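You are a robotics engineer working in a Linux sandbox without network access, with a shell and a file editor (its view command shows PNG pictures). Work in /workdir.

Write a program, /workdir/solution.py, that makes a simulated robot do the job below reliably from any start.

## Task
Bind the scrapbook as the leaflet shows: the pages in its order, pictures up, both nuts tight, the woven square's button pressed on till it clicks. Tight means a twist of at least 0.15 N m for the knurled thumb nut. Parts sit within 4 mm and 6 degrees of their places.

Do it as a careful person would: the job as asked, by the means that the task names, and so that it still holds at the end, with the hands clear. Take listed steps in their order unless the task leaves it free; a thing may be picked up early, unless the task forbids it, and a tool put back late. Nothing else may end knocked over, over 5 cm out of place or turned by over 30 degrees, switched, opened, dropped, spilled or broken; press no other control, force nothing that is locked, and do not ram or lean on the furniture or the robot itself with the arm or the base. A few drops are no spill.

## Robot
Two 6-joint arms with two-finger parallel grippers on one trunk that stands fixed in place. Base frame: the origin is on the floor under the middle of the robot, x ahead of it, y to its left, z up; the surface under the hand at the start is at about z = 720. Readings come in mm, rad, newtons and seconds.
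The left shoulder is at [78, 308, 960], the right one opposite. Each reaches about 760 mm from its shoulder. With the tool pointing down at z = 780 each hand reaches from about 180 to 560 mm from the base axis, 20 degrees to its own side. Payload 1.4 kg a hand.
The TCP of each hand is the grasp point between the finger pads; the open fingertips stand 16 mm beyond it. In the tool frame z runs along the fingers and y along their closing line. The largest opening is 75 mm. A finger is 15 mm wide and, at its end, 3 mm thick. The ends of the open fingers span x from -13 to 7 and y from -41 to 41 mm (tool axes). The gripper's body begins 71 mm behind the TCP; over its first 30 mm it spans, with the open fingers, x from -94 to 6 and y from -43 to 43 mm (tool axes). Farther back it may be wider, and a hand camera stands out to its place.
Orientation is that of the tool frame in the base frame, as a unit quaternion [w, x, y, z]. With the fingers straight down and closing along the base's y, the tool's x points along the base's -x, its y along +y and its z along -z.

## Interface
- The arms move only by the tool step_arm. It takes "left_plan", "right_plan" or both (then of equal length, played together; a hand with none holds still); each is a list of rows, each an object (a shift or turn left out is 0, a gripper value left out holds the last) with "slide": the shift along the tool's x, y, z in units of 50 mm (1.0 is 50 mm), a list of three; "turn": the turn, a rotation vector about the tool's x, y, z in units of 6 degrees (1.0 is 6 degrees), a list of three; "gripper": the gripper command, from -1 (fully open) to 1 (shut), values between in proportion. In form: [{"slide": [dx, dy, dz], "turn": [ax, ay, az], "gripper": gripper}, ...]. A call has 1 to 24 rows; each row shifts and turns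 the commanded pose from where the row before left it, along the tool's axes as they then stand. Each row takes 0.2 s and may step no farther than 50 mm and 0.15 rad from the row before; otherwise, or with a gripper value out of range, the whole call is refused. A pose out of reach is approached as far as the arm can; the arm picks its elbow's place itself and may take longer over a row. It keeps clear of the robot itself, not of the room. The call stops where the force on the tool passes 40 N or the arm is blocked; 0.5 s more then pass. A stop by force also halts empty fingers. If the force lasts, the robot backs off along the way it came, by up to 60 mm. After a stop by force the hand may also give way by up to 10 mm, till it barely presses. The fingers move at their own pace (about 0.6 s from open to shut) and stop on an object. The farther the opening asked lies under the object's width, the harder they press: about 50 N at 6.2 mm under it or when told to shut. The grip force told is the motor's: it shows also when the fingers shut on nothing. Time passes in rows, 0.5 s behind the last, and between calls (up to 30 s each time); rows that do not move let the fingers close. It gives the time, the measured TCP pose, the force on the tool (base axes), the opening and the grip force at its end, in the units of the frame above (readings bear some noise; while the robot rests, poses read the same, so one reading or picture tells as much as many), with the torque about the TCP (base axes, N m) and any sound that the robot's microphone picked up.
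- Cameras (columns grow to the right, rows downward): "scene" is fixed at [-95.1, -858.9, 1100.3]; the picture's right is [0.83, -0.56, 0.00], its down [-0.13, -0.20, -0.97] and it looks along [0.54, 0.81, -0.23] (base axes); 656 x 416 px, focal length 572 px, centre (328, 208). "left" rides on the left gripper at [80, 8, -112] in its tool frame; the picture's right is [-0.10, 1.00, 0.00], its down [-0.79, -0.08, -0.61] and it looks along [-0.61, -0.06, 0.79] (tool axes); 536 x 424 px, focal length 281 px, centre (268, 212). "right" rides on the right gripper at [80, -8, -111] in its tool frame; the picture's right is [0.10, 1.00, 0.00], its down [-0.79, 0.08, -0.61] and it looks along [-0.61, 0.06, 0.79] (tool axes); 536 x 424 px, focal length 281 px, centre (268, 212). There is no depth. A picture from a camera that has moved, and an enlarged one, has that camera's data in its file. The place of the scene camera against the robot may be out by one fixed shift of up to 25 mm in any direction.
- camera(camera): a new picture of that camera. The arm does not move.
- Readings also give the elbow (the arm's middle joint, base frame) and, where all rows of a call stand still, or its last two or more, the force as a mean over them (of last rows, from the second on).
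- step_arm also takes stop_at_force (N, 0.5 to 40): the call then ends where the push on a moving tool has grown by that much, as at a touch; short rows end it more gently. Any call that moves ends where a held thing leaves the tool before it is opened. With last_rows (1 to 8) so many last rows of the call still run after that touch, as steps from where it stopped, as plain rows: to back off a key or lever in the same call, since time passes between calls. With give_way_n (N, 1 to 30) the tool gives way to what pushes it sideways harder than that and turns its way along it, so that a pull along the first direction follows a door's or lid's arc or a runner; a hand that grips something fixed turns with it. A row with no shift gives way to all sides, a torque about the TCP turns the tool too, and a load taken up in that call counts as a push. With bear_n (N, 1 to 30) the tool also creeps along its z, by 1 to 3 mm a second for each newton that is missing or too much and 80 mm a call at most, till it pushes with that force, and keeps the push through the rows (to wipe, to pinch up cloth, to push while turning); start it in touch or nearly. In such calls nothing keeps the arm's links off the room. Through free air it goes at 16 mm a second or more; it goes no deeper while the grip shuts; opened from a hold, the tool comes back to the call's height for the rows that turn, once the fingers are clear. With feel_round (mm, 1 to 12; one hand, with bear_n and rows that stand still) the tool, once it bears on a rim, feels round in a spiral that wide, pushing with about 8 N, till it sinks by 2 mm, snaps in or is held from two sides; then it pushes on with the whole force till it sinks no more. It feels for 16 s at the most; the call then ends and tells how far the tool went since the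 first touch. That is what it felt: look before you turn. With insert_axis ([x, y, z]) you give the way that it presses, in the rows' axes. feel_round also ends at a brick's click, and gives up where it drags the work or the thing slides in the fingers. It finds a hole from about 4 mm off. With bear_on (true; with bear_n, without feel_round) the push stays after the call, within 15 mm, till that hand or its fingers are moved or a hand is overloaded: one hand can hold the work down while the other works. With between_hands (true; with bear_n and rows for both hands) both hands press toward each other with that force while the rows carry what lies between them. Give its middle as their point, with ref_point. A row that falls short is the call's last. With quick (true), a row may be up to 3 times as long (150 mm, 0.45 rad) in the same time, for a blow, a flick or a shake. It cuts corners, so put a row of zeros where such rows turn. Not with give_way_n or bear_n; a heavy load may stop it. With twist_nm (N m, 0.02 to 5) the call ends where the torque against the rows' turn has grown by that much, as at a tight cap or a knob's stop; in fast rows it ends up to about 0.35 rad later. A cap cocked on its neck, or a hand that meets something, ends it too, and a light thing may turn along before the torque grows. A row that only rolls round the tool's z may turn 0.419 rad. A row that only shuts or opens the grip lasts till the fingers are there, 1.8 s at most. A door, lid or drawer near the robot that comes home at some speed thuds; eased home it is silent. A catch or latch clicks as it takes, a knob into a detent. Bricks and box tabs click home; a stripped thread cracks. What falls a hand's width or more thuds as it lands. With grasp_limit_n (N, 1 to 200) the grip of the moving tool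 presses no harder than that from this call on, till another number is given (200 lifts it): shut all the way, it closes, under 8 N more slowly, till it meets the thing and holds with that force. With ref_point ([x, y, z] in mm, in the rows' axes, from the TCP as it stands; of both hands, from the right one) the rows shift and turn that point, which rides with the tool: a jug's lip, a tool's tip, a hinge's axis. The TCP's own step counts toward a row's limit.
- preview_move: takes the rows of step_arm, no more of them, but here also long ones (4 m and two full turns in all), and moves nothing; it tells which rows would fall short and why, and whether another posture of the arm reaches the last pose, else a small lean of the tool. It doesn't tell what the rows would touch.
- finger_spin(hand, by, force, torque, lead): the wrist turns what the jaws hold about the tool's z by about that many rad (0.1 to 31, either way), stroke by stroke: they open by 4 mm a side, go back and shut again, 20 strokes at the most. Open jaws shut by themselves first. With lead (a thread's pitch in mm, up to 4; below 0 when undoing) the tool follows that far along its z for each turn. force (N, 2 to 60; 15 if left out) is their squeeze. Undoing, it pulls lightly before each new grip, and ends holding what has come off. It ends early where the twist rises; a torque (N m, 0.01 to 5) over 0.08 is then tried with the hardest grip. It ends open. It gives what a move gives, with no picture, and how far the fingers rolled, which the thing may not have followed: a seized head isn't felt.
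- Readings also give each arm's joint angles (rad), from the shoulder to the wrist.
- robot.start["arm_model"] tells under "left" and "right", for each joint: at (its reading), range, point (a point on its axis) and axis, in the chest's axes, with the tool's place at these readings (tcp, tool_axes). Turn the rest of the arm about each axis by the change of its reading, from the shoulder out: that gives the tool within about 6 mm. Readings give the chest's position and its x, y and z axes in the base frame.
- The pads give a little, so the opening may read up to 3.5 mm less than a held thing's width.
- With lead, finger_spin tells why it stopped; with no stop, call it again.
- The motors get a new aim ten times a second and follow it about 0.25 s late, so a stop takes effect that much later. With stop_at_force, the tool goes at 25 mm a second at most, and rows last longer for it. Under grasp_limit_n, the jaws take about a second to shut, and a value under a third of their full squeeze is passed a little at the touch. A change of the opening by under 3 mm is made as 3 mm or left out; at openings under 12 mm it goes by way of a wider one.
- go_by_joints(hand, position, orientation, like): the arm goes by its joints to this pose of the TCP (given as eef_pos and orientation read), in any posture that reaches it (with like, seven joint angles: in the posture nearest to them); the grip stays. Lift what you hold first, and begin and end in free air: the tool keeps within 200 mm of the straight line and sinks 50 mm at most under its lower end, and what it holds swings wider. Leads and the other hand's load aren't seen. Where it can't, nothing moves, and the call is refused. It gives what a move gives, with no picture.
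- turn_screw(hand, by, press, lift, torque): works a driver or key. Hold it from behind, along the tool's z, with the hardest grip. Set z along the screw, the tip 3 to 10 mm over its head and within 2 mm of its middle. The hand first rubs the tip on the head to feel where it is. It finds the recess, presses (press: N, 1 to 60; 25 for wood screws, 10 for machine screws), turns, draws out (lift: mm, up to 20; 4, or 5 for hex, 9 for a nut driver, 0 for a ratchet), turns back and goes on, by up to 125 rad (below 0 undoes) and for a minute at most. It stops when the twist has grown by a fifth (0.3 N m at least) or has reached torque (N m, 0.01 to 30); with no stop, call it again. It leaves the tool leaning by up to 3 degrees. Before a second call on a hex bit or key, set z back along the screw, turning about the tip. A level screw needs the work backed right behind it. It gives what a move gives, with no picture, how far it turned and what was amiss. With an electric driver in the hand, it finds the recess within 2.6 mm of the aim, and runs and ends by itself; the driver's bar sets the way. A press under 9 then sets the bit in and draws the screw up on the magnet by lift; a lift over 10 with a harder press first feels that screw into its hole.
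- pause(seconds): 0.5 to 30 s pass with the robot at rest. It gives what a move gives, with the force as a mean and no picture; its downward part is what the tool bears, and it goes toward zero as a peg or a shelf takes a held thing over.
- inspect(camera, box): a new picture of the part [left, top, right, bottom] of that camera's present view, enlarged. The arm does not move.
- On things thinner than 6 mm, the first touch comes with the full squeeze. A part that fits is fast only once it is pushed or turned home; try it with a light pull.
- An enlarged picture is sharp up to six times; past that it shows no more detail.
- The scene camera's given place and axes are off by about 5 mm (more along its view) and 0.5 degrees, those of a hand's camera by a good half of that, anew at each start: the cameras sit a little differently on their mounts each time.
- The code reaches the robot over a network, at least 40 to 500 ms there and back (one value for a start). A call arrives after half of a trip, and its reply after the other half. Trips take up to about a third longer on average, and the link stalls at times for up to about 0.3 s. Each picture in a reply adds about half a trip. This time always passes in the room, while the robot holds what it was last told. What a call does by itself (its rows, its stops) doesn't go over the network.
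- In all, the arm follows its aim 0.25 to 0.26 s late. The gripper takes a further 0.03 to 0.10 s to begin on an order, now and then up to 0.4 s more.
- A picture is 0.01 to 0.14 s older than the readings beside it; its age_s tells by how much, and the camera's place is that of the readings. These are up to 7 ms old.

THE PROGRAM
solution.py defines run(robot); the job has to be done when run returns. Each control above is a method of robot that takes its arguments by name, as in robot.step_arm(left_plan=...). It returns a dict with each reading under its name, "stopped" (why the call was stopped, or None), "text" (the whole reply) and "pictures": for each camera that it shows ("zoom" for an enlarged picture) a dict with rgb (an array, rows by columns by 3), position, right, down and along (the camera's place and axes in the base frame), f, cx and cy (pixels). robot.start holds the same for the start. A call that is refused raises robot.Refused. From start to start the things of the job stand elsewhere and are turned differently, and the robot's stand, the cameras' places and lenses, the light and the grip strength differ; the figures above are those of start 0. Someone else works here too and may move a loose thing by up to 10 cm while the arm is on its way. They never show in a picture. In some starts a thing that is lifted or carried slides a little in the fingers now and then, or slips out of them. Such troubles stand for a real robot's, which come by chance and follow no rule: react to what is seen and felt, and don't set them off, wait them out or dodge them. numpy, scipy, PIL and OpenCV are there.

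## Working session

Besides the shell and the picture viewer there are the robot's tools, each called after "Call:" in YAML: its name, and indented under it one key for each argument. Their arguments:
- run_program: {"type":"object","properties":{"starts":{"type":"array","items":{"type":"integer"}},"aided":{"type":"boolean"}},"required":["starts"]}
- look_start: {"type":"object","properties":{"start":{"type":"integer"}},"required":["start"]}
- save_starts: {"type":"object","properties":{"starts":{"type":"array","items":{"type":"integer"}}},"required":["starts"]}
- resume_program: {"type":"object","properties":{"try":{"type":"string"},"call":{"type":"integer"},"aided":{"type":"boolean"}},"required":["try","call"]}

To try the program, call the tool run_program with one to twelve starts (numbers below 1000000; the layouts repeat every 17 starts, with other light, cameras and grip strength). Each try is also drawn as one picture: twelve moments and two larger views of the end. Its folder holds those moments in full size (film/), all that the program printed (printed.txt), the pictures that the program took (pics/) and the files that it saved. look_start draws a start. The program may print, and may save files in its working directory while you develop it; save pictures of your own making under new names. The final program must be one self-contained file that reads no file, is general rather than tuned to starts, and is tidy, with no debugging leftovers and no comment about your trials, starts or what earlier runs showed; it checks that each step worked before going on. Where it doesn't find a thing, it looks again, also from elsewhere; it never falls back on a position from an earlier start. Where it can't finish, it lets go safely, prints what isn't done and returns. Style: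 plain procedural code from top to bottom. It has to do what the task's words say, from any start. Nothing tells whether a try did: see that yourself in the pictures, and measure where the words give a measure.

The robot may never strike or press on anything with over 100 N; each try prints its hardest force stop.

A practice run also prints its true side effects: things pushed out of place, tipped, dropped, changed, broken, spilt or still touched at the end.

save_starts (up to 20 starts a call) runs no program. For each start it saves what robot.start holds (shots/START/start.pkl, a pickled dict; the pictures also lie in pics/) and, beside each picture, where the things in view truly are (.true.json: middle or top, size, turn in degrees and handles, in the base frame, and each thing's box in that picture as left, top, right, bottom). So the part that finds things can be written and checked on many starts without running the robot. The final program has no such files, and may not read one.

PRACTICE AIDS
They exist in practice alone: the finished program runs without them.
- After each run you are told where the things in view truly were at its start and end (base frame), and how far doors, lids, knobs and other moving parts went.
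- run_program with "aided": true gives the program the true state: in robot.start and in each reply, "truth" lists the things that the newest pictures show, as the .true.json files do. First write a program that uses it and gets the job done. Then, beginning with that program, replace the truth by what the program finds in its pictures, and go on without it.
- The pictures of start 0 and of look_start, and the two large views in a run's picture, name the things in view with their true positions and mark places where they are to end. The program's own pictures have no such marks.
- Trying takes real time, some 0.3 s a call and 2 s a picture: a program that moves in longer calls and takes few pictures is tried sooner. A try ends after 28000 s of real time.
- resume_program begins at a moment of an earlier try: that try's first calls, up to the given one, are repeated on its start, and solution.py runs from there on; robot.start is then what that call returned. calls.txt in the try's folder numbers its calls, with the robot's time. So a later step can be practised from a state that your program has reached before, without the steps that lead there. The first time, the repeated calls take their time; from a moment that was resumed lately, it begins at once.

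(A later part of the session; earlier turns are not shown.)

```bash
cd /workdir && cat src/s7_pages.py src/s8_nuts.py
```

```text
# ---------------------------------------------------------------- the pile on the posts

THREAD_END = 27.6  # the height of the posts' shoulders, on which a part may hang


def on_spine(height, tilt=0):
    """The pose of a part on the posts."""
    return world.book @ SPINE @ shift(z=height) @ turn(x=-tilt)


def lies_low(pose):
    """Whether a part on the posts has come down to the pile."""
    return gap(world.book, pose)[2] < min(world.stack + 3.5, THREAD_END - 1)


def come_over(spot, opening):
    """Brings the better placed hand over a spot among the posts. Gives it and its pose with the tips on that spot."""
    rise = shift(z=gap(spot, on_spine(TIP + 16))[2])
    plans = [(*best_yaw(hand, [shift(z=5) @ spot], pinch(tilt, 0), opening), hand, tilt) for hand, tilt in product(HANDS, TILTS)]
    worth, yaw, hand, tilt = max(plans, key=lambda plan: plan[0] - plan[3] / 100)
    touch = spot @ turn(z=yaw) @ shift(-3) @ pinch(tilt, 0)
    park(OTHER[hand])
    return (hand, touch) if worth > 0 and travel(hand, solve(hand, rise @ touch), opening, within=1.5) else (None, None)


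def rub_down(height):
    """Rubs between the posts with shut fingertips, to free a part that hangs on them at this height."""
    hand, touch = come_over(on_spine(max(world.stack + 1, height - 2)), 0)
    if hand:
        glide(hand, touch, 2)
        wobble(hand, touch, 3)
        let_go(hand, 0, TIP + 16 - world.stack)


def seat_book(pose):
    """Takes the book by a post and moves it back into its jig, where a part on the posts shows it to be out."""
    post = on_spine(TIP - 7) @ shift(*HOLES[0])
    away = gap(on_spine(world.stack) @ shift(*HOLES[0]), pose @ shift(*HOLES[0]) @ shift(z=TIP - 7 - world.stack)) * [1, 1, 0, 0, 0, 0]
    hand, touch = come_over(moved(post, away), 24)
    note("seat book", hand, away)
    if hand:
        glide(hand, touch, 3, within=1.5)
        grip(hand, 0, 8)
        glide(hand, moved(touch, -away), 1, within=1)
        let_go(hand, 24, 25)


def seen_on_posts(eye, kind):
    """The pose of a part that a camera shows threaded on the posts, on the pile or hanging above it; or None."""
    shape, rest = SHAPES[kind], on_spine(world.stack)
    hung = on_spine(THREAD_END, 0 if kind == "spacer" else np.degrees((THREAD_END - world.stack) / FORE_EDGE))
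    pose, share = observe(eye, shape, [rest, hung], (1, 1, 3, 2, 2, 1), 5)
    note("laid %.2f" % share, gap(rest, pose) * [1, 1, 1, 57, 57, 57])
    leeway = 9 if share > 0.75 and gap(rest, pose)[2] < 7 else 3.5
    if share > 0.58 and norm(gap(rest, pose)[:2]) < leeway and scan(shape, pose[None], close_up(eye, shape, pose, 8))[0] > 0.4:
        return pose
    return None


def joins_pile(hand, kind):
    """Checks that the part just let go lies on the pile, sets right what doesn't, and counts the part in."""
    rest, eye, watching, unseen = on_spine(world.stack), OTHER[hand], world.astray is None, 0
    for count in range(9):
        pose = seen_on_posts(eye, kind) if watching else None
        if pose is None:
            unseen += 1
            eye = OTHER[eye] if count else eye
            if unseen == 4:
                world.astray = rest[:3, 3]
                break
        elif norm(gap(rest, pose)[:2]) > 3.5:
            if count:
                seat_book(pose)
        elif lies_low(pose):
            if kind == "cover":
                world.cover = shift(*gap(rest, pose)[:2]) @ rest @ turn(z=heading(inv(rest) @ pose))
            world.stack += 1.85 if kind in PAGES else 3
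            put_box("book", world.book, (-48, -80, 0), (48, 67, world.stack))
            return True
        elif count:
            rub_down(gap(world.book, pose)[2])
        park(OTHER[eye])
        watching = watch(eye, np.zeros((0, 4)), placed(rest, points_of(SHAPES[kind])[::5]))
    return False


# ---------------------------------------------------------------- pages

ALONG_PAGE = turn(x=-90) @ turn(z=180)
PAGE_GRIPS = [shift(-5, -82, 2.5) @ turn(z=-lean) @ ALONG_PAGE for lean in (17, 8, 28)]
PAGE_TILT = 26.5


def laying_down():
    """Poses of the open right hand that let a page's fore edge slide off its lower finger, and take it away."""
    return [world.book @ shift(-3, y, world.stack + z) @ turn(x=-tilt) @ ALONG_PAGE @ shift(0, FULL_OPENING / 2, -16)
            for y, z, tilt in ((-52, 9, 50), (-94, 6, 58), (-100, 70, 58))]


def pull_out(foot):
    """Lifts what the right hand holds out of its slot, leaning it about `foot` only where the reach asks for it."""
    start, pull = tool("right"), 0
    for _ in range(10):
        rise = gap(start, tool("right"))[2]
        note("lifted", width("right"), pull, world.reading["right_contact_force"], gap(start, tool("right")) * [1, 1, 1, 57, 57, 57])
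        if rise > 24 or not holds("right"):
            break
        glide("right", within_reach("right", shift(z=rise + 10) @ start, foot, 0), 4, force=(0, 0, pull))
        pull = pull + 2.5 if gap(start, tool("right"))[2] < rise + 3 else pull / 2
    else:
        glide("right", start, 4)
        world.arms["right"].load = None
    return holds("right")


def take_page(colour):
    """Takes a page out of the rack with the right hand and holds it beside the rack."""
    page = find_in_rack(colour)
    if page is None:
        return False
    page = shift(*page[:3, 3]) @ turn(z=heading(world.book)) @ UPRIGHT
    hold = max(PAGE_GRIPS, key=lambda hold: comfort("right", shift(-25, 0, 30) @ page @ hold))
    foot = placed(inv(hold), [0, 0, 0])
    grasp = within_reach("right", page @ hold, foot, 0.02)
    if not travel("right", solve("right", within_reach("right", shift(z=80) @ grasp)), 22, within=1.5):
        return False
    glide("right", within_reach("right", shift(z=30) @ grasp, least=0.1), 8)
    glide("right", grasp, 6, within=2)
    if not close_on("right", colour, tool("right") @ inv(hold), 5) or not pull_out(foot):
        let_go("right", 22, 60)
        return False
    swung = about(shift(z=4) @ tool("right"), [0, 0, -166], world.book @ turn(x=36) @ inv(world.book))
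    glide("right", within_reach("right", swung), 12)
    return holds("right")


def place_page(hand, colour):
    """Hooks the held page's holes on the posts and lets it slide down."""
    if from_above(hand):
        return place_flat(hand, colour)
    seat = on_spine(TIP, PAGE_TILT) @ shift(y=-0.6)
    worker = np.vstack([arm_spheres(hand, solve(hand, pose, nearest=True), FULL_OPENING)
                        for pose in (holding(hand, seat), laying_down()[0])])
    if not (travel(hand, solve(hand, holding(hand, shift(0, -45, 70) @ seat)))
            and watch(OTHER[hand], worker, placed(seat, points_of(SHAPES[colour])[::5]))
            and thread_on(hand, colour, seat, 6.5)):
        return False
    if norm(gap(holding(hand, seat), tool(hand))[:2]) > 2.5:
        note("  recentre", gap(holding(hand, seat), tool(hand))[:3])
        glide(hand, holding(hand, shift(z=-7) @ seat), 1.5)
    grip(hand, FULL_OPENING)
    world.arms[hand].load = None
    for pose in laying_down():
        glide(hand, pose, 6)
    return True


# ---------------------------------------------------------------- spacers and front cover

PEG = shift(0, -66, 3)  # the foot of the peg, in the cover's frame
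PEG_HEIGHT = 10.0


def best_pinch(hand, poses, below, at=np.eye(4)):
    """Of the ways to pinch a part at its spot `at`, the most upright one that has all its poses well in reach."""
    return max((at @ pinch(tilt, below) for tilt in (10, 15, 20, 25, 30, 35)),
               key=lambda hold: min(comfort(hand, shift(z=40) @ pose @ hold) for pose in poses))


def bring_over(hand, kind, seat):
    """Carries the held part to above its seat, and sets the camera that is to watch it."""
    worker = arm_spheres(hand, solve(hand, holding(hand, seat), nearest=True), width(hand) + 10)
    if world.cover is not None:
        park(OTHER[hand])
    if not travel(hand, solve(hand, holding(hand, shift(z=45) @ seat))):
        return False
    if world.cover is None:
        return watch(OTHER[hand], worker, placed(seat, points_of(SHAPES[kind])[::5]))
    take(hand)
    glide(hand, holding(hand, shift(z=20) @ seat), 6)
    take_bearings(hand)
    return holds(hand)


def place_flat(hand, kind):
    """Threads the held part on the posts, lowers it to the pile and lets it go."""
    seat, rest = on_spine(TIP) @ shift(y=0.5 * (kind == "spacer")), on_spine(world.stack)
    if not bring_over(hand, kind, seat) or not thread_on(hand, kind, seat, 7):
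        return False
    if kind == "spacer":
        glide(hand, holding(hand, shift(z=4.5) @ rest), 3)
    else:
        glide(hand, holding(hand, shift(z=-1) @ rest), 2, force=(0, 0, -2))
    for _ in range(3):
        pose = measure(hand, kind, 3)
        if pose is not None and gap(pose, seat)[2] < 3:
            glide(hand, holding(hand, shift(z=14) @ seat), 3)
            return False
        if pose is None or kind == "spacer" or lies_low(pose):
            break
        wobble(hand, holding(hand, rest), 2.5)
    let_go(hand, width(hand) + 10, TIP + 25 - world.stack)
    return True


def take_spacer(kind):
    poses = grid(world.book @ shift(z=-4), np.arange(15, 66, 2.5), np.arange(100, 335, 1.5), np.arange(-8, 9, 4))
    spacer = find_lying(kind, poses, ((40, 200), (40, 280), (40, 140)), 0.7)
    if spacer is None:
        return False
    return pick_up("left", kind, spacer, best_pinch("left", (spacer, on_spine(TIP)), 3.5), 16, 20)


def lay_out_cover():
    """Takes the front cover out of the rack by its peg and lays it on the emptied rack."""
    shape, hold = SHAPES["cover"][:1], PEG @ turn(z=-90) @ shift(-2, 0, 1.5) @ turn(y=30) @ DOWN @ shift(3, 0, -16)
    cover = find_in_rack("cover")
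    if cover is None:
        return False
    cover = shift(*cover[:3, 3]) @ turn(z=heading(world.book)) @ UPRIGHT
    if not travel("right", solve("right", cover @ hold @ shift(z=-45)), 30, within=1.5):
        return False
    close = take("right")
    cover, share = fit(shape, line_up(shape, cover, close, 6), [close], (4, 2, 4, 1, 1, 1), 2)
    note("  near %.2f" % share, gap(world.book @ UPRIGHT, cover) * [1, 1, 1, 57, 57, 57])
    if share < 0.35:
        return False
    cover = shift(*cover[:3, 3]) @ turn(z=heading(world.book)) @ UPRIGHT
    glide("right", cover @ hold @ shift(z=-14), 7, within=2)
    glide("right", cover @ hold, 3, within=1.5)
    if not close_on("right", "cover", cover, 8) or not pull_out((0, 0, 0)):
        let_go("right", 30, 0)
        glide("right", tool("right") @ shift(z=-45), 7)
        return False
    world.boxes.pop("cover")
    glide("right", shift(-20, 0, 45) @ tool("right"), 10)
    rest = world.book @ shift(0, -225, RACK_TOP) @ SPINE
    if travel("right", solve("right", holding("right", shift(z=50) @ rest))):
        glide("right", holding("right", shift(z=1) @ rest), 5)
        let_go("right", 30)
    elif holds("right"):
        set_down("right")
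    return world.astray is None


def take_cover(kind):
    """Takes the front cover by its peg. The wrist can't turn it from the rack to the posts without laying it down."""
    if world.boxes.pop("pages", None):
        put_box("cover", world.book, (100, -280, 0), (120, -170, 122))
    if "cover" in world.boxes and not lay_out_cover():
        return False
    poses = grid(world.book @ shift(0, -225, RACK_TOP), np.arange(-40, 41, 2), np.arange(-30, 31, 2), np.arange(-15, 16, 3), SPINE)
    cover = find_lying(kind, poses, ((0, -225), (-40, -200)), 0.6)
    if cover is None:
        return False
    return pick_up("right", kind, cover, best_pinch("right", (cover, on_spine(TIP)), -1.5, PEG), 8, 200)


# ---------------------------------------------------------------- nuts

TIGHT = 0.27  # N m beyond what it takes to turn the free nut; the task asks for 0.15
ROUND_GRIPS = {tilt: shift((tilt - 50) / 8) @ pinch(tilt, -3.2) for tilt in TILTS}


def on_post(height):
    """The pose of a nut on the post whose turn it is."""
    return on_spine(height) @ shift(*HOLES[world.nuts])


def take_round(kind):
    part = find_loose(kind)
    return part is not None and take_lying(kind, part)


def turned_to_suit(hand, seat):
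    """The seat of the round part in a hand, turned as suits that hand best."""
    return seat @ turn(z=best_yaw(hand, [shift(z=-6) @ seat], inv(world.arms[hand].held), width(hand) + 10)[1])


def place_nut(hand, kind):
    """Sets the held nut on its post, where it catches."""
    seat = turned_to_suit(hand, on_post(TIP + 1))
    if not bring_over(hand, kind, seat):
        return False
    flanks = [rod(None, 4.8, -2, -9, (0, 0))]
    post, share = fit(flanks, seat, [close_up(hand, flanks, seat, 6)], (0.7, 0.7, 0.01, 0.01, 0.01, 0.01), 2)
    note("post %.2f" % share, gap(seat, post)[:3], heading(seat))
    if not thread_on(hand, kind, shift(*gap(seat, post)[:2]) @ seat if share > 0.3 else seat, 8):
        return False
    let_go(hand, 36, 30)
    return True


def sweep(hand, hold):
    """The yaws between which a hand can turn the nut, the higher one first."""
    good = [suits(hand, on_post(world.stack) @ turn(z=yaw) @ hold, 36) > 0.3 for yaw in YAWS]
    runs = [(first, last) for first in range(len(YAWS)) for last in range(first, min(first + 13, len(YAWS)))
            if all(good[first:last + 1])]
    first, last = max(runs, key=lambda run: (run[1] - run[0], -abs(YAWS[run[0]] + YAWS[run[1]])), default=(0, 0))
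    return YAWS[last], YAWS[first]


def grip_nut(hand, nut, hold, force):
    """Sights the nut near `nut` and grips it with the tool at `hold` on it. Gives its pose as the arm has it, or None."""
    for rise in (0, 8, 25, 8):
        if rise:
            grip(hand, 36)
            glide(hand, shift(z=rise) @ nut @ hold, 3)
        world.correction = np.eye(4)
        pose, share = observe(hand, SHAPES["nut"], [nut], (1.5, 1.5, 1.5, 1, 1, 0.01), 8 if rise else 4)
        note("  nut %.2f" % share, gap(world.book @ SPINE, pose) * [1, 1, 1, 57, 57, 57])
        if share > 0.6:
            nut = shift(*pose[:3, 3]) @ turn(z=heading(world.book))
            glide(hand, nut @ hold, 3, within=1.5)
            if grip(hand, 0, force) > 20:
                return nut
            note("  missed", width(hand))
    return None


def swing(hand, nut, hold, yaws, **options):
    """Turns the hand round a nut's axis, through these yaws."""
    path = [joints(hand)]
    for yaw in yaws:
        path.append(solve(hand, nut @ turn(z=yaw) @ hold, path[-1], True))
    return follow(hand, path[1:], **options)


def twist(hand, nut):
    """The torque (N m) against a clockwise turn round the nut's axis, with the joints' friction in it."""
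    lever = (tool(hand)[:3, 3] - nut[:3, 3]) / 1000
    return (np.cross(lever, world.reading[hand + "_contact_force"]) + world.reading[hand + "_torque"])[2]


def tighten(hand, nut, hold, high, low, friction):
    """Turns a seated nut on in small steps till it is tight or the stroke ends, and gives the twist reached."""
    twists, yaw = [0, 0, 0], high
    while yaw > low + 4 and np.mean(twists[-3:]) < TIGHT:
        yaw -= 4 if twists[-1] < TIGHT / 2 else 2
        if not swing(hand, nut, hold, [yaw] * 2, force=(0, 0, -3)):
            break
        twists.append(twist(hand, nut) - friction)
    note("  tighten", yaw - high, "friction %.3f" % friction, np.array(twists[3:]))
    return np.mean(twists[-3:])


def stands_off(hand):
    """Whether a hand's camera shows a gap between the nut and the front cover."""
    take_bearings(hand)
    pose, share = observe(hand, SHAPES["nut"], [on_post(world.stack)], (1, 1, 1.5, 1, 1, 0.01), 4)
    note("nut end %.2f" % share, gap(on_post(world.stack), pose) * [1, 1, 1, 57, 57, 57])
    return share > 0.5 and gap(on_post(world.stack), pose)[2] > 1.6


def screw_down(hand, kind):
    """Runs the nut down stroke by stroke till the twist rises, then tightens it."""
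    put_box(HOLES[world.nuts], on_post(world.stack), (-10, -10, 0), (10, 10, 12))
    plans = [(*sweep(other, hold), other, tilt) for other, (tilt, hold) in product(HANDS, ROUND_GRIPS.items())]
    high, low, hand, tilt = max(plans, key=lambda plan: plan[0] - plan[1] - plan[3] + 4 * (plan[2] == hand))
    note("turning", hand, tilt, high, low)
    hold, nut = ROUND_GRIPS[tilt], on_post(TIP - 5)
    above = shift(z=25) @ nut @ turn(z=high) @ hold
    park(OTHER[hand])
    if high - low < 20 or not travel(hand, solve(hand, above), 36):
        return False
    take(hand)
    seated, idle = False, [0.07]
    for stroke in range(11 * 360 // (high - low)):
        nut, reached = grip_nut(hand, nut, turn(z=high) @ hold, 200 if seated else 25), 0
        if nut is None:
            world.astray = None if stroke else on_post(0)[:3, 3]
            break
        if seated:
            reached = tighten(hand, nut, hold, high, low, np.median(idle))
            seated = reached > TIGHT / 2
        elif swing(hand, nut, hold, high + (low - high) * eased((high - low) // 6), force=(0, 0, -2.5), twist_nm=0.1):
            idle.append(twist(hand, nut))
            seated = idle[-1] > np.median(idle) + 0.12
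            note("stroke twist %.3f" % idle[-1], world.reading[hand + "_contact_force"], gap(nut, tool(hand) @ inv(hold))[:3], width(hand))
        else:
            seated = True
        if reached >= TIGHT:
            let_go(hand, 36, 30)
            if not stands_off(hand):
                world.nuts += 1
                print(f"Nut {world.nuts} is tight: {reached:.2f} N m.")
                return True
        aim_here(hand)
        grip(hand, 36)
        yaw = heading(inv(nut) @ tool(hand) @ inv(hold))
        swing(hand, shift(z=25 * (reached >= TIGHT)) @ nut, hold, yaw + (high - yaw) * eased(int(abs(high - yaw) / 6.5) + 1))
    let_go(hand, 36, 30)
    return False
```

```bash
cd /workdir && cat src/s9_top.py src/s9a_stray.py src/s9b_job.py src/dev.py src/inject.py src/t_full.py src/t_rdrop.py src/t_drop.py mk.sh mkdev.sh
```

```text
# ---------------------------------------------------------------- woven square and button

def on_peg(height):
    """The pose of a part on the front cover's peg."""
    return world.cover @ PEG @ shift(z=height)


def take_square(kind):
    poses = grid(world.book @ shift(z=-2), np.arange(-95, -55, 2), np.arange(260, 300, 2), np.arange(-12, 13, 4))
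    square = find_lying(kind, poses, ((-75, 280), (-75, 240)), 0.6)
    return square is not None and take_lying(kind, square)


def lies_on_peg(hand, kind, height):
    """Whether a hand's camera shows a part in its place on the peg, `height` mm over the cover."""
    for _ in range(2):
        take_bearings(hand)
        pose, share = observe(hand, SHAPES[kind], [on_peg(height)], (1, 1, 3, 2, 2, 3), 4)
        away = gap(on_peg(height), pose)
        note("on peg", kind, "%.2f" % share, away * [1, 1, 1, 57, 57, 57])
        if share > 0.5:
            return norm(away[:2]) < 3.5 and away[2] < 2.5 and (kind == "button" or abs(np.degrees(away[5])) < 4)
        look(hand, around(SHAPES["square"], on_peg(0)), np.array([-60, 0, 190]))
    return False


def place_square(hand, kind):
    seat = on_peg(PEG_HEIGHT)
    if not bring_over(hand, kind, seat) or not thread_on(hand, kind, seat, 6):
        return False
    let_go(hand, 66, 30)
    return True


def square_sits(hand, kind):
    world.astray = None if lies_on_peg(hand, kind, 0) else on_peg(0)[:3, 3]
    return world.astray is None


def press_home(hand):
    """Presses the held button straight down, harder and harder, till it is heard to snap."""
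    start = tool(hand)
    for force in (4, 7, 10, 13):
        here = shift(z=gap(start, tool(hand))[2]) @ start
        follow(hand, [solve(hand, here, joints(hand), True)] * 4, force=(0, 0, -force))
        note("push", force, gap(start, tool(hand)) * [1, 1, 1, 57, 57, 57], world.reading[hand + "_contact_force"])
        if "snap" in world.sounds:
            return True
    down = list(-tool_at(hand, world.arms[hand].aim)[2, :3])
    for force in (12, 16, 20, 25, 30):
        heed(world.robot.step_arm(**{hand + "_plan": [{}] * 14}, bear_n=force, insert_axis=down))
        note("bear", force, gap(start, tool(hand)) * [1, 1, 1, 57, 57, 57], world.reading[hand + "_contact_force"], world.reading.get("heard"), world.reading["stopped"])
        if "snap" in world.sounds or world.reading["stopped"]:
            break
    aim_here(hand)
    return "snap" in world.sounds


def place_button(hand, kind):
    seat = turned_to_suit(hand, on_peg(PEG_HEIGHT))
    world.sounds = ""
    if not (bring_over(hand, kind, seat) and thread_on(hand, kind, seat, 6, near=1) and press_home(hand)):
        return False
    let_go(hand, 36, 30)
    return True


def button_sits(hand, kind):
    return "snap" in world.sounds and lies_on_peg(hand, kind, 3) and lies_on_peg(hand, "square", 0)


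# ---------------------------------------------------------------- parts that lie somewhere

def pinches(spot, below, yaws):
    return [(tilt, spot @ turn(z=yaw) @ pinch(tilt, below)) for tilt, yaw in product(TILTS, yaws)]


# the ways to grip a part from above, its size between the fingers, and their force
GRIPS = {**dict.fromkeys(PAGES, (pinches(shift(0, -40, 2), 2.5, (-90, 90)), 66, 200)),
         "spacer": (pinches(np.eye(4), 2.5, (0, 180)), 16, 20),
         "cover": (pinches(PEG, -1.5, (0, -90, 90, 180)), 8, 200),
         "square": (pinches(np.eye(4), 2.5, (0, -90, 90)), 54, 6),
         "nut": (ROUND_GRIPS.items(), 25, 200), "button": (ROUND_GRIPS.items(), 24, 200)}
SYMMETRY = {"spacer": 180, "square": 90}  # the turn after which a part looks the same
UPTURNED = {"nut": [SHAPES["nut"][0], *SHAPES["nut"][2:4], disc(None, -6, 15, 15, count=40), disc(None, 14, 15, 12, count=24)],
            "button": [*SHAPES["button"], disc(None, -12, 9.1, 9.1, contrast=0.12)]}  # with hub or socket on top


def middle_of(kind):
    """The middle of a part's upper face, in its own frame."""
    rim = points_of(SHAPES[kind])
    return (rim.min(0) + rim.max(0)) / 2


def best_match(kind, pose, picture):
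    """Shifts and tips a pose at random, by ever less, toward where the picture shows the part best."""
    dice, pivot, poses = np.random.default_rng(0), shift(*middle_of(kind)), pose[None]
    for size in np.geomspace(1, 0.12, 9):
        steps = size * dice.normal(size=(1500, 6)) * [5, 5, 9, 0.13, 0.13, 0.1]
        moves = np.tile(np.eye(4), (len(steps), 1, 1))
        moves[:, :3, 3], moves[:, :3, :3] = steps[:, :3], Rotation.from_rotvec(steps[:, 3:]).as_matrix()
        poses = np.vstack([poses, poses[dice.integers(len(poses), size=len(moves))] @ pivot @ moves @ inv(pivot)])
        scores = scan(SHAPES[kind], poses, picture, 1 + 3 * size) - 0.5 * (1 - poses[:, 2, 2])
        poses = poses[np.argsort(-scores)[:20]]
    return poses[0], scores.max()


def is_stray(kind, pose):
    """Whether a part may lie so: resting on something, and neither built in nor still waiting on the spacers' stand."""
    x, y, z = gap(world.book, pose)[:3]
    if kind == "spacer" and 15 < x < 66 and y > 100 and abs(z + 4) < 5 and abs(heading(inv(world.book) @ pose)) < 8:
        return False
    heights = box_distances(placed(pose, [middle_of(kind) - [0, 0, 3], *points_of(SHAPES[kind])]), ["loose things"])
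    return heights[0] > -4.5 and heights.min() < 16


def find_stray(kind):
    """The pose of a flat part that lies anywhere face up, perhaps aslant, or None."""
    shape, half = SHAPES[kind], SYMMETRY.get(kind, 360) / 2
    for spot in likeliest_first([(0, 0), (0, -225), (40, 200), *TABLE_SPOTS]):
        hand = look_down(*spot)
        if hand is None:
            continue
        picture, span = take(hand), np.arange(-120, 121, 6)
        poses = np.vstack([grid(world.book @ shift(*spot, z), span, span, np.arange(-half, half, 7), shift(*-middle_of(kind)[:2]))
                           for z in (-BOOK_HEIGHT, world.stack + 8)])
        scores = scan(shape, poses, picture, 4)
        seeds = peaks(poses, scores, np.sort(scores)[-1500] - 1e-6, 25)[:8]
        poses, scores = map(np.array, zip(*(best_match(kind, pose, picture) for pose, _ in seeds)))
        for pose, score in peaks(poses, scores, 0.4)[:4]:
            close = take(hand, around(shape, pose, 15))
            pose, share = fit(shape, best_match(kind, pose, close)[0], [close], (5, 5, 5, 3, 3, 5), 2)
            note("stray", kind, "score %.2f share %.2f" % (score, share), gap(world.book, pose) * [1, 1, 1, 57, 57, 57], is_stray(kind, pose))
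            if share > 0.62 and is_stray(kind, pose):
                return level(pose) if pose[2, 2] > 0.995 else pose
    return None


def free_spots():
    return [world.book @ shift(x, y, -BOOK_HEIGHT) for x, y in product((-112, 100, -80, -135, 0), (-40, 40, 120, -115, 170))]


def set_down(hand):
    """Lays what a hand holds on a free spot of the table, turned as nearly as may be the way that it is bound.

    Where no spot suits, it is lowered onto what lies under it.
    """
    arm = world.arms[hand]
    middle = placed(inv(arm.held), arm.load.mean(0))
    lie = shift(-middle[0], -middle[1], 1) @ (np.eye(4) if from_above(hand) else shift(z=5) @ turn(x=-PAGE_TILT))
    for yaw, spot in product(sorted(range(-180, 180, 20), key=abs), free_spots()):
        goal = holding(hand, spot @ turn(z=yaw) @ lie)
        if clearance(placed(goal, arm.load)).min() > 5 and suits(hand, goal, width(hand) + 14) > 0.2:
            if travel(hand, solve(hand, shift(z=40) @ goal)):
                break
    else:
        goal, spheres = tool(hand), spheres_now(hand)
        while room(spheres, ["loose things"]) > 2:
            goal, spheres = shift(z=-2) @ goal, spheres - [0, 0, 2, 0]
    note("set down", gap(world.book, goal @ arm.held) * [1, 1, 1, 57, 57, 57])
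    glide(hand, goal, 5)
    world.astray = placed(tool(hand), arm.load.mean(0))
    let_go(hand, width(hand) + 14, 4)
    glide(hand, within_reach(hand, tool(hand) @ shift(z=-60)), 7)


def rake(kind, part):
    """Rakes a nut or the button that no hand can grip to a more open spot, with the fingertips set behind it."""
    middle = placed(part, [0, 0, 5])

    def promise(way):
        free = clearance(middle + np.outer([25, 50, 75], way))
        strain = min(abs(norm((middle + 75 * way - arm.points[0])[:2]) - 400) for arm in world.arms.values())
        return min(free[-1], 50) - strain / 3 if free.min() > 13 else -np.inf

    for way in sorted((way for way in np.c_[circle(1, 12), np.zeros(12)] if np.isfinite(promise(way))), key=promise)[::-1][:5]:
        plans = []
        for hand, yaw, tilt, roll in product(HANDS, range(-90, 91, 15), (15, 35, 50, 60, 68), (0, -90, 90)):
            touch = shift(*middle - 24 * way) @ turn(z=yaw) @ turn(y=-tilt) @ turn(z=roll) @ DOWN @ shift(-2, 0, -15)
            plans.append((min(suits(hand, shift(*far * way) @ touch, 0) for far in (0, 80)), hand, touch))
        worth, hand, touch = max(plans, key=lambda plan: plan[0])
        note("rake", worth, hand, way, promise(way), touch[:3, 2])
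        if worth > 0:
            world.astray = middle + 50 * way
            if reach_for(hand, kind, part, inv(part) @ touch, 0) is not None:
                glide(hand, shift(*80 * way) @ tool(hand), 4)
                let_go(hand, 0)
            return


def is_upturned(hand, kind):
    """Whether the nut or the button in a hand shows its underside."""
    world.correction = np.eye(4)
    guess = tool(hand) @ world.arms[hand].held
    upright, upturned = (observe(hand, shapes[kind], [guess], (2, 2, 2, 1, 1, 1), 5)[1] for shapes in (SHAPES, UPTURNED))
    note("  upright %.2f upturned %.2f" % (upright, upturned))
    return upturned > max(upright - 0.07, 0.65)


def turn_over(hand):
    """Turns the held nut or button over in two swings, and stands it on its rim in between."""
    def swung(spot, height, tilt):
        return spot @ shift(z=height) @ turn(y=-tilt) @ DOWN @ shift(-3, 0, -11.5)

    spots = [spot @ turn(z=yaw) for spot, yaw in product(free_spots(), YAWS[::2]) if clearance(spot[None, :3, 3]) > 35]
    worths = [min(suits(hand, pose, 36) for pose in (holding(hand, spot), swung(spot, 8, 46), swung(spot, 11, -37)))
              for spot in spots]
    spot = spots[np.argmax(worths)]
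    note("turn over", max(worths), gap(world.book, spot) * [1, 1, 1, 57, 57, 57])
    if max(worths) < 0 or not travel(hand, solve(hand, holding(hand, shift(z=40) @ spot))):
        return set_down(hand)
    glide(hand, holding(hand, spot), 5, within=1.5)
    for gripped, released, offset in ((8, 14, 0), (12.5, 11, 3.5)):
        grip(hand, 34)
        glide(hand, swung(spot @ shift(offset), gripped + 3, 46), 14)
        glide(hand, swung(spot @ shift(offset), gripped, 46), 2, within=1.5)
        grip(hand, 0)
        note("  flip grip", width(hand))
        for height, tilt, pace in ((22, 46, 5), (22, -37, 20), (released, -37, 3)):
            glide(hand, swung(spot, height, tilt), pace, within=2)
    let_go(hand, 40)
    world.astray = spot[:3, 3]


def take_lying(kind, part):
    """Takes a part from where it lies, with the hand and the grip that suit its place too.

    Where there are none, or it lies the wrong way up, it is only laid better for the next try.
    """
    (grips, size, force), yaws, plans = GRIPS[kind], YAWS if kind in ROUND else [0], []
    place = on_spine(TIP - 6) if world.cover is None else on_post(TIP - 6) if kind == "nut" else on_peg(6)
    for hand, (tilt, hold) in product(HANDS, grips):
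        here, yaw = best_yaw(hand, [part], hold, size + 14, yaws)
        if here > 0:
            there = best_yaw(hand, [place], hold, size + 10, yaws)[0]
            plans.append((min(here + 0.2, there) - tilt / 100 + (there > 0), hand, yaw, hold, there))
    if not plans:
        if kind in ROUND:
            rake(kind, part)
        return False
    _, hand, yaw, hold, there = max(plans, key=lambda plan: plan[0])
    note(kind, "plan %.2f" % _, hand, yaw, "there %.2f" % there, "tilt %.0f" % np.degrees(np.arccos(-hold[2, 2])), "grip %.0f" % heading(hold @ DOWN))
    park(OTHER[hand])
    if pick_up(hand, kind, part @ turn(z=yaw), hold, size, force):
        if kind in ROUND and is_upturned(hand, kind):
            turn_over(hand)
        elif there <= 0:
            set_down(hand)
    return holds(hand)


# ---------------------------------------------------------------- the job

def bind(kind, fetch, place, finish):
    """Fetches a part, brings it to its place and makes sure of it there, trying again where a step fails."""
    world.astray, failures = None, 0
    for attempt in range(9):
        note("----", kind)
        if not any(holds(hand) for hand in HANDS):
            missing = world.astray is not None or attempt in (2, 5)
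            stray = find_stray(kind) if missing and kind not in ROUND else None
            if not (fetch(kind) if stray is None else take_lying(kind, stray)):
                continue
        hand = next(hand for hand in HANDS if holds(hand))
        if not place(hand, kind):
            failures += 1
            if holds(hand):
                if failures % 3 == 0:
                    set_down(hand)
                continue
            let_go(hand, 36)
        if finish(hand, kind):
            return True
        if world.astray is None:
            break
    return False


def run(robot):
    steps = []
    for colour in PAGES:
        steps += [(colour, take_page, place_page, joins_pile), ("spacer", take_spacer, place_flat, joins_pile)]
    steps += [("cover", take_cover, place_flat, joins_pile), *[("nut", take_round, place_nut, screw_down)] * 2,
              ("square", take_square, place_square, square_sits), ("button", take_round, place_button, button_sits)]
    begin(robot)
    try:
        if find_book() and learn_arms():
            find_leaflet_end()
            while steps and bind(*steps[0]):
                steps.pop(0)
    except robot.Refused as refusal:
        print("The robot refused a move:", refusal)
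    for hand in HANDS:
        if holds(hand):
            set_down(hand)
    for hand in HANDS:
        park(hand)
    names = [kind + " page" * (kind in PAGES) for kind, *_ in steps]
    print("Not done: " + ", ".join(names) + "." if steps else "The scrapbook is bound.")
# ---- development hooks (not part of the final program)
import pickle, os, time as _time
np.set_printoptions(precision=2, suppress=True, linewidth=200)
DEV = SimpleNamespace(calls=0, pics=0, keep=True)
_take = take
def take(hand, around=None):
    p = _take(hand, around); DEV.pics += 1; p.n = DEV.pics
    if DEV.keep:
        cv2.imwrite('p%03d.png' % p.n, np.uint8(np.clip(p.rgb, 0, 255))[..., ::-1])
        pickle.dump(dict({k: v for k, v in vars(p).items() if k not in ('rgb', 'open')}, open=np.packbits(p.open > .5), shape=p.open.shape,
                         reading={k: v for k, v in world.reading.items() if k not in ('pictures', 'text', 'arm_model')}, truth=DEV.truth), open('p%03d.pkl' % p.n, 'wb'))
    return p
class Counted:
    def __init__(s, r): s._r = r; s.start = r.start; s.Refused = r.Refused; DEV.truth = r.start.get('truth')
    def __getattr__(s, k):
        f = getattr(s._r, k)
        def g(**kw):
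            DEV.calls += 1; o = f(**kw)
            if 'truth' in o and k in ('camera', 'inspect'): DEV.truth = o['truth']
            return o
        return g
_fit = fit
def fit(shape, pose, pictures, spread, reach):
    out = _fit(shape, pose, pictures, spread, reach)
    if DEV.keep and hasattr(pictures[0], 'n'):
        pickle.dump((shape, pose, [p.pose for p in pictures], spread, reach, out), open('f%03d.pkl' % pictures[0].n, 'wb'))
    return out
_calibrate = calibrate
def calibrate(s):
    world.sightings = s; _calibrate(s)
DEV.log = []
_send = send
def send(hand, aims, opening=None, **options):
    ok = _send(hand, aims, opening, **options); r = world.reading; q = motor_angles(hand)
    if ok: DEV.log.append((hand, world.arms[hand].aim.copy(), q, jacobian(hand, q)[1], r[hand + '_contact_force'], r[hand + '_torque'], r['time']))
    return ok
def checkpoint(name):
    d = {k: v for k, v in vars(world).items() if k != 'robot'}
    pickle.dump((d, world.robot.start, DEV.calls, DEV.pics), open('ck_%s.pkl' % name, 'wb'))
    pickle.dump(DEV.log, open('log.pkl', 'wb'))
    note('checkpoint', name, 'call', DEV.calls)
def restore(robot, path):
    d, start, DEV.calls, DEV.pics = pickle.load(open(path, 'rb'))
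    vars(world).update(d); world.robot = Counted(robot); world.robot.start = start
def note(*a):
    with open('notes.txt', 'a') as f: print('%4.0f p%03d' % (world.reading['time'], DEV.pics), *a, file=f)

def resume(robot):
    import glob
    now = robot.start
    best = None
    for line in open('/workdir/cks.txt'):
        path = line.strip()
        d = pickle.load(open(path, 'rb'))[0]['reading']
        cost = abs(d['time'] - now['time']) / 50 + sum(norm(np.subtract(d[h + '_eef_pos'], now[h + '_eef_pos'])) for h in HANDS)
        if not best or cost < best[0]: best = cost, path
    print('resume', best, now['time'])
    restore(robot, best[1])
    return best[1]
import re
DEV.slip = None
_send2 = send
def drop(hand):
    DEV.slip = None
    note('SLIP at', placed(inv(world.book), tool(hand)[:3, 3]))
    if from_above(hand):
        grip(hand, width(hand) + 16); glide(hand, shift(z=12) @ tool(hand), 12)
    else:
        back = line(hand, joints(hand), within_reach(hand, tool(hand) @ shift(z=-55), least=0), 30)
        grip(hand, 20)
        if back: follow(hand, back)
    world.robot.pause(seconds=1); grip(hand, 0)
    return False
def send(hand, aims, opening=None, **options):
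    if DEV.slip is None or world.arms[hand].load is None or opening is not None:
        return _send2(hand, aims, opening, **options)
    if len(aims) < DEV.slip:
        DEV.slip -= len(aims)
        return _send2(hand, aims, opening, **options)
    n, DEV.slip = DEV.slip, None
    _send2(hand, aims[:n], **options)
    return drop(hand)
def truth(kind):
    return [(placed(inv(world.book), t['centre']).round(), t['yaw'], t['tilt']) for t in DEV.truth or [] if kind in t['name']]
_find_stray = find_stray
def find_stray(kind):
    pose = _find_stray(kind)
    note('TRUTH', truth(kind), None if pose is None else placed(inv(world.book) @ pose, middle_of(kind)).round())
    return pose
_find_loose = find_loose
def find_loose(kind):
    pose = _find_loose(kind)
    note('TRUTH', truth(kind), None if pose is None else placed(inv(world.book), pose[:3, 3]).round())
    return pose
_bind, _run, _find_leaflet_end = bind, run, find_leaflet_end
def bind(kind, *a):
    ok = _bind(kind, *a); DEV.step = getattr(DEV, 'step', 0) + 1
    checkpoint('%02d%s' % (DEV.step, kind))
    return ok
def find_leaflet_end():
    DEV.keep = True; _find_leaflet_end(); checkpoint('00cal')
def run(robot):
    DEV.keep = False
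    _run(Counted(robot))
    print('t %.0f' % world.reading['time'], 'calls', DEV.calls)
exec(open('/workdir/src/inject.py').read())
def thread_on(hand, kind, *a, **k):
    if not holds(hand): return False
    if DEV.slip is not None: return drop(hand)
    raise StopIteration(hand)
def run(robot):
    resume(robot); world.sounds = ''
    dice = np.random.default_rng(int(world.reading['time']) + SEED)
    kinds = ['nut', 'button'] * 5
    while kinds:
        kind = kinds.pop(0)
        DEV.slip, t = int(dice.integers(4, 36)), world.reading['time']
        try:
            bind(kind, take_round, *((place_nut, screw_down) if kind == 'nut' else (place_button, button_sits)))
            print(kind, 'LOST', int(t)); kinds = [k for k in kinds if k != kind]; DEV.slip = None
        except StopIteration as stop:
            print(kind, 'ok', int(t), int(world.reading['time'] - t))
            spots = free_spots(); k = int(dice.integers(8)); DEV.free = spots[k:] + spots[:k]
            set_down(stop.value); DEV.free = None
    for hand in HANDS: park(hand)
_free_spots = free_spots
def free_spots(): return getattr(DEV, 'free', None) or _free_spots()
SEED = 0
exec(open('/workdir/src/inject.py').read())
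START = int(re.search(r'start(\d+)', os.getcwd()).group(1))
DICE = np.random.default_rng(START)
def run(robot):
    DEV.keep = False; begin(Counted(robot))
    find_book(); learn_arms(); DEV.keep = True; find_leaflet_end(); checkpoint('00cal')
    steps = []
    for colour in PAGES[:3]:
        steps += [(colour, take_page, place_page, joins_pile), ("spacer", take_spacer, place_flat, joins_pile)]
    for n, s in enumerate(steps):
        DEV.slip = int(DICE.integers(4, 24) if s[0] == 'spacer' else DICE.integers(10, 62)) if n % 2 or n >= 2 * (START % 3) else None
        t = world.reading['time']; ok = bind(*s); print(s[0], ok, 't %.0f' % (world.reading['time'] - t), DEV.slip or '', end='; ')
        checkpoint('%02d%s' % (n + 1, s[0]))
        if not ok: break
    DEV.slip = None
    for hand in HANDS:
        if holds(hand): set_down(hand)
    for hand in HANDS: park(hand)
#!/bin/bash
cd /workdir; cat $(ls src/s[0-9]*_*.py | LC_ALL=C sort) src/dev.py src/$1 > solution.py; python3 -m py_compile solution.py
#!/bin/bash
# test builds load their harness from other files, so that they can never stand for the finished program
cd /workdir; cat $(ls src/s[0-9]*_*.py | LC_ALL=C sort) > solution.py
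echo "exec(open('/workdir/src/dev.py').read() + open('/workdir/src/$1').read())" >> solution.py; python3 -m py_compile solution.py
```

```bash
cd /workdir && cat an35.py off.py v1.py; ls runs | tail -30; grep -n "nut\|LOST" runs/036_start152/notes.txt | tail -30
```

```text
from off import *
g=lib(0); f='runs/036_start152'; w=state(g,f,'12nut'); globals().update({k:g[k] for k in 'fit closed_book placed gap inv SHAPES shift line_up tool_at joints tool project'.split()})
ims=[]
for n in range(228,243):
    p=pic(f,n)
    if p.f>400: continue
    eye=placed(inv(w.book),p.pose[:3,3]); u=project(p,placed(w.book,[72,32,-10]))
    print(n,p.hand,eye,u,[ (placed(inv(w.book),t['centre']),t.get('tilt')) for t in (p.truth or []) if 'nut' in t['name']])
    if 20<u[0]<516 and 20<u[1]<404:
        im=cv2.warpAffine(np.uint8(np.clip(p.rgb,0,255))[...,::-1].copy(),np.array([[5,0,268-5*u[0]],[0,5,212-5*u[1]]]),(536,424),flags=cv2.INTER_CUBIC); cv2.putText(im,str(n),(5,15),0,.5,(0,255,255),1); cv2.circle(im,(268,212),3,(0,0,255)); ims.append(im)
show(ims,3,size=(400,316))
import sys,pickle,numpy as np
from types import SimpleNamespace
def load(files,start=13):
    g={}
    exec(''.join(open('/workdir/src/'+f).read() for f in files),g)
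    st=pickle.load(open('/workdir/shots/%d/start.pkl'%start,'rb'))
    w=g['world']; w.robot=SimpleNamespace(start=st,go_by_joints=lambda **k:st,Refused=KeyError); w.reading=st; w.arms={h:g['make_arm'](h) for h in g['HANDS']}
    np.set_printoptions(precision=2,suppress=True,linewidth=200)
    return g
import cv2
def pic(folder,n):
    d=pickle.load(open('%s/p%03d.pkl'%(folder,n),'rb')); p=SimpleNamespace(**d)
    p.rgb=np.float32(cv2.imread('%s/p%03d.png'%(folder,n))[...,::-1]); p.open=np.float32(np.unpackbits(d['open'])[:d['shape'][0]*d['shape'][1]].reshape(d['shape'])); return p
def lib(start=13):
    import glob,os
    return load([os.path.basename(f) for f in sorted(glob.glob('/workdir/src/s[0-9]*_*.py'))],start)
def state(g,folder,name='cal'):
    d,start,_,_=pickle.load(open('%s/ck_%s.pkl'%(folder,name),'rb')); vars(g['world']).update(d); g['world'].robot=SimpleNamespace(start=start); return g['world']
def overlay(g,p,shape,pose,reach=1.0,im=None):
    im=np.uint8(np.clip(p.rgb,0,255))[...,::-1].copy() if im is None else im
    for part in shape:
        P,A,F,C=g['trace'](part,pose,p,reach)
        for u,v,c in zip(g['project'](p,P),g['project'](p,P+A*F[:,None]),C):
            cv2.circle(im,tuple(np.int32((u-.5)*16).tolist()),12,(255,255,255),-1,cv2.LINE_AA,4)
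            if c>.3: cv2.circle(im,tuple(np.int32((v-.5)*16).tolist()),12,(0,0,255),-1,cv2.LINE_AA,4)
    return im
def rect(g,p,pose,xr,yr,res=0.2):
    xs=np.arange(xr[0],xr[1],res)+res/2; ys=np.arange(yr[1],yr[0],-res)-res/2
    X,Y=np.meshgrid(xs,ys); P=g['placed'](pose,np.stack([X,Y,0*X],-1)); uv=g['project'](p,P)
    return g['pixels_at'](p.rgb,uv),g['pixels_at'](p.open,uv)
def ruled(im,xr,yr,res=0.2,stepmm=10):
    im=np.uint8(np.clip(im,0,255))[...,::-1].copy()
    for x in range(int(np.ceil(xr[0]/stepmm))*stepmm,int(xr[1]),stepmm):
        u=int(round((x-xr[0])/res)); cv2.line(im,(u,0),(u,8),(255,255,255),1); cv2.putText(im,str(x),(u-8,20),0,.35,(255,255,255),1)
        for y in range(int(np.ceil(yr[0]/stepmm))*stepmm,int(yr[1]),stepmm):
            v=int(round((yr[1]-y)/res)); cv2.circle(im,(u,v),1,(255,255,255),-1)
    for y in range(int(np.ceil(yr[0]/stepmm))*stepmm,int(yr[1]),stepmm):
        v=int(round((yr[1]-y)/res)); cv2.putText(im,str(y),(2,v+4),0,.35,(255,255,255),1)
    return im
def recal(g,f):
    """old dataset -> new calibration"""
    w=state(g,f); old=w.book; S=[]; w.reading=w.robot.start
    for h in g['HANDS']:
        a=w.arms[h]; a.base=np.eye(4); a.offsets=a.errors[:6]; a.give=a.errors[6:9]; a.lens=g['step'](a.errors[9:])
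    import glob
    P=[pic(f,n+1) for n in range(len(glob.glob(f+'/p*.pkl')))]
    for p in P[:-16]:
        if p.f<400: continue
        p.pose=g['true_camera'](p.hand,p.read); B,sh=g['fit']([g['BACK_COVER']],old,[p],(5,5,5,2,2,2),4); B,sh=g['fit'](g['BOOK'],B,[p],(15,15,15,4,4,4),2.5)
        if sh>.5: S.append((p.hand,p.read,np.linalg.inv(p.pose)@B))
    w.errors=np.zeros(42); g['calibrate'](S)
    for p in P: p.pose=g['true_camera'](p.hand,p.read)
    print(f,len(S),w.book[:3,3],g['heading'](w.book),np.sqrt((w.misses**2).mean(0)))
    return w,P
def show(ims,cols,out='/tmp/m.png',size=(536,424)):
    ims=[cv2.resize(i if i.dtype==np.uint8 else np.uint8(np.clip(i,0,255))[...,::-1],size) for i in ims]
    while len(ims)%cols: ims.append(0*ims[0])
    cv2.imwrite(out,np.vstack([np.hstack(ims[i:i+cols]) for i in range(0,len(ims),cols)]))
def bundle(g,model,v,S,P,its=4,reach=1.2,spread=(8,8,8,3,3,3)):
    """fit dimensions v of model(v) to pictures S with poses P"""
    v=np.array(v,float); outline=g['outline']
    for it in range(its):
        sh=model(v); A=[];b=[]; alt=[model(v+1e-3*np.eye(len(v))[j]) for j in range(len(v))]; shares=[]
        for i,p in enumerate(S):
            P[i],share=g['fit'](sh,P[i],[p],spread,reach); shares.append(share); rows=[];F=[];C=[]
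            for k,part in enumerate(sh):
                pts,ac=outline(part,P[i],p.pose[:3,3]); t=g['trace'](part,P[i],p,reach)
                if not len(t[0]): continue
                idx=[np.abs(pts-q).sum(1).argmin() for q in t[0]]
                d=[((outline(m[k],P[i],p.pose[:3,3])[0]-pts)*ac).sum(1)[idx]/1e-3 if len(m[k].points)==len(pts) else np.zeros(len(idx)) for m in alt]
                rows.append(np.c_[np.array(d).T,t[1],np.cross(t[0]-P[i][:3,3],t[1])]);F.append(t[2]);C.append(t[3])
            R=np.vstack(rows);F=np.concatenate(F);C=np.concatenate(C); w=np.sqrt(C/(1+(F/(reach/2))**2)**2)
            R=R*w[:,None];F=F*w; Q,_=np.linalg.qr(R[:,-6:]); A.append(R[:,:-6]-Q@(Q.T@R[:,:-6])); b.append(F-Q@(Q.T@F))
        A=np.vstack(A);b=np.concatenate(b); v=v+np.linalg.solve(A.T@A+.3*np.eye(len(v)),A.T@b)
    print(v,'rms %.3f share %.2f'%(b.std(),np.mean(shares))); return v
import sys
from off import *
g=lib(0); f=sys.argv[1]; ims=[]
for n in map(int,sys.argv[2:]):
    p=pic(f,n)
    try:
        shape,pose,poses,spread,reach,out=pickle.load(open('%s/f%03d.pkl'%(f,n),'rb')); p.pose=poses[0]
        im=overlay(g,p,shape,out[0])
    except FileNotFoundError: im=np.uint8(np.clip(p.rgb,0,255))[...,::-1].copy()
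    cv2.putText(im,str(n),(5,15),0,.5,(0,255,255),1); ims.append(im)
show(ims,min(3,len(ims)) if len(ims)!=4 else 2)
034_start126
034_start127
034_start128
034_start129
034_start131
034_start132
034_start133
034_start135
035_start0
035_start13
036_start136
036_start137
036_start138
036_start139
036_start140
036_start141
036_start143
036_start145
036_start148
036_start152
037_start1
037_start12
037_start5
037_start8
038_start0
038_start12
038_start16
038_start3
038_start4
038_start5
266:1722 p226 nut end 0.88 [ 0.67  0.29 -0.32 -0.1   0.   -0.  ]
267:1722 p226 checkpoint 12nut call 815
268:1722 p226 ---- nut
269:1737 p229 nut score 0.66 share 0.90 [ 77.93  31.99 -16.78  -0.02   0.     0.  ]
270:1737 p229 nut plan 1.33 right 10 there 0.67 tilt 25 grip 0
272:1770 p231   grip nut 22.1 59.9
274:1773 p231 LOST right 0.0 22.1
275:1773 p231 ---- nut
276:1784 p234 nut score 0.51 share 0.44 [-28.89  84.16 -18.38  -0.05   0.02  -0.  ]
277:1851 p241 nut score 0.51 share 0.36 [ 11.07  90.97 -17.49   0.01  -0.03  -0.  ]
278:1856 p242 ---- nut
279:1873 p245 nut score 0.62 share 0.41 [-27.8   84.14 -17.89  -0.03   0.03   0.  ]
280:1941 p252 nut score 0.54 share 0.36 [ 11.76  90.15 -17.4    0.04  -0.08  -0.  ]
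281:1946 p253 ---- nut
282:1962 p256 nut score 0.53 share 0.43 [-28.2   83.47 -17.29  -0.05   0.03   0.  ]
283:2029 p263 nut score 0.52 share 0.38 [  9.83  90.16 -17.11   0.    -0.02  -0.  ]
284:2034 p264 ---- nut
285:2051 p267 nut score 0.51 share 0.46 [-28.07  83.54 -17.18  -0.03   0.03  -0.  ]
286:2118 p274 nut score 0.51 share 0.37 [  9.55  89.45 -16.53   0.01  -0.02  -0.  ]
287:2123 p275 ---- nut
288:2207 p284 nut score 0.54 share 0.37 [ 12.85  88.11 -17.85   0.04   0.01   0.  ]
289:2212 p285 ---- nut
290:2229 p288 nut score 0.61 share 0.45 [-28.63  84.18 -18.25  -0.05   0.02   0.  ]
291:2296 p295 nut score 0.53 share 0.37 [ 10.12  90.22 -17.38  -0.    -0.02  -0.  ]
292:2301 p296 ---- nut
293:2318 p299 nut score 0.52 share 0.43 [-28.13  82.95 -17.43  -0.03   0.02   0.  ]
294:2385 p306 nut score 0.54 share 0.39 [  9.44  90.5  -17.16  -0.    -0.02  -0.  ]
295:2390 p307 ---- nut
296:2474 p316 nut score 0.54 share 0.38 [ 12.94  88.51 -17.56   0.04  -0.05   0.  ]
297:2479 p317 checkpoint 13nut call 1094
```

```bash
cd /workdir && python3 an35.py; python3 v1.py runs/036_start152 228 229 230 232 233 235; cp /tmp/m.png /tmp/m1.png; python3 an35.py >/dev/null
```

```text
228 right [-11.45 -75.09 230.31] [269.07 204.27] []
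230 right [-38.25  -3.53 108.49] [286.85 121.12] []
232 right [-37.51 -12.34 233.61] [278.04 112.98] []
233 right [-10.55 -73.47 232.64] [276.46 202.89] []
235 left [ -0.09 177.8  228.13] [279.78 222.15] []
236 right [ -40.25 -114.12  255.65] [181.23 249.84] []
237 right [-144.8   -30.08  258.83] [89.3 84.3] []
238 left [-145.02  142.36  255.93] [468.18  92.13] []
239 left [ 28.33 302.   230.82] [259.95 357.36] []
240 right [-221.37 -122.44  256.43] [ 19.98 191.31] []
242 left [-140.66  284.57  259.97] [443.65 293.29] []
```

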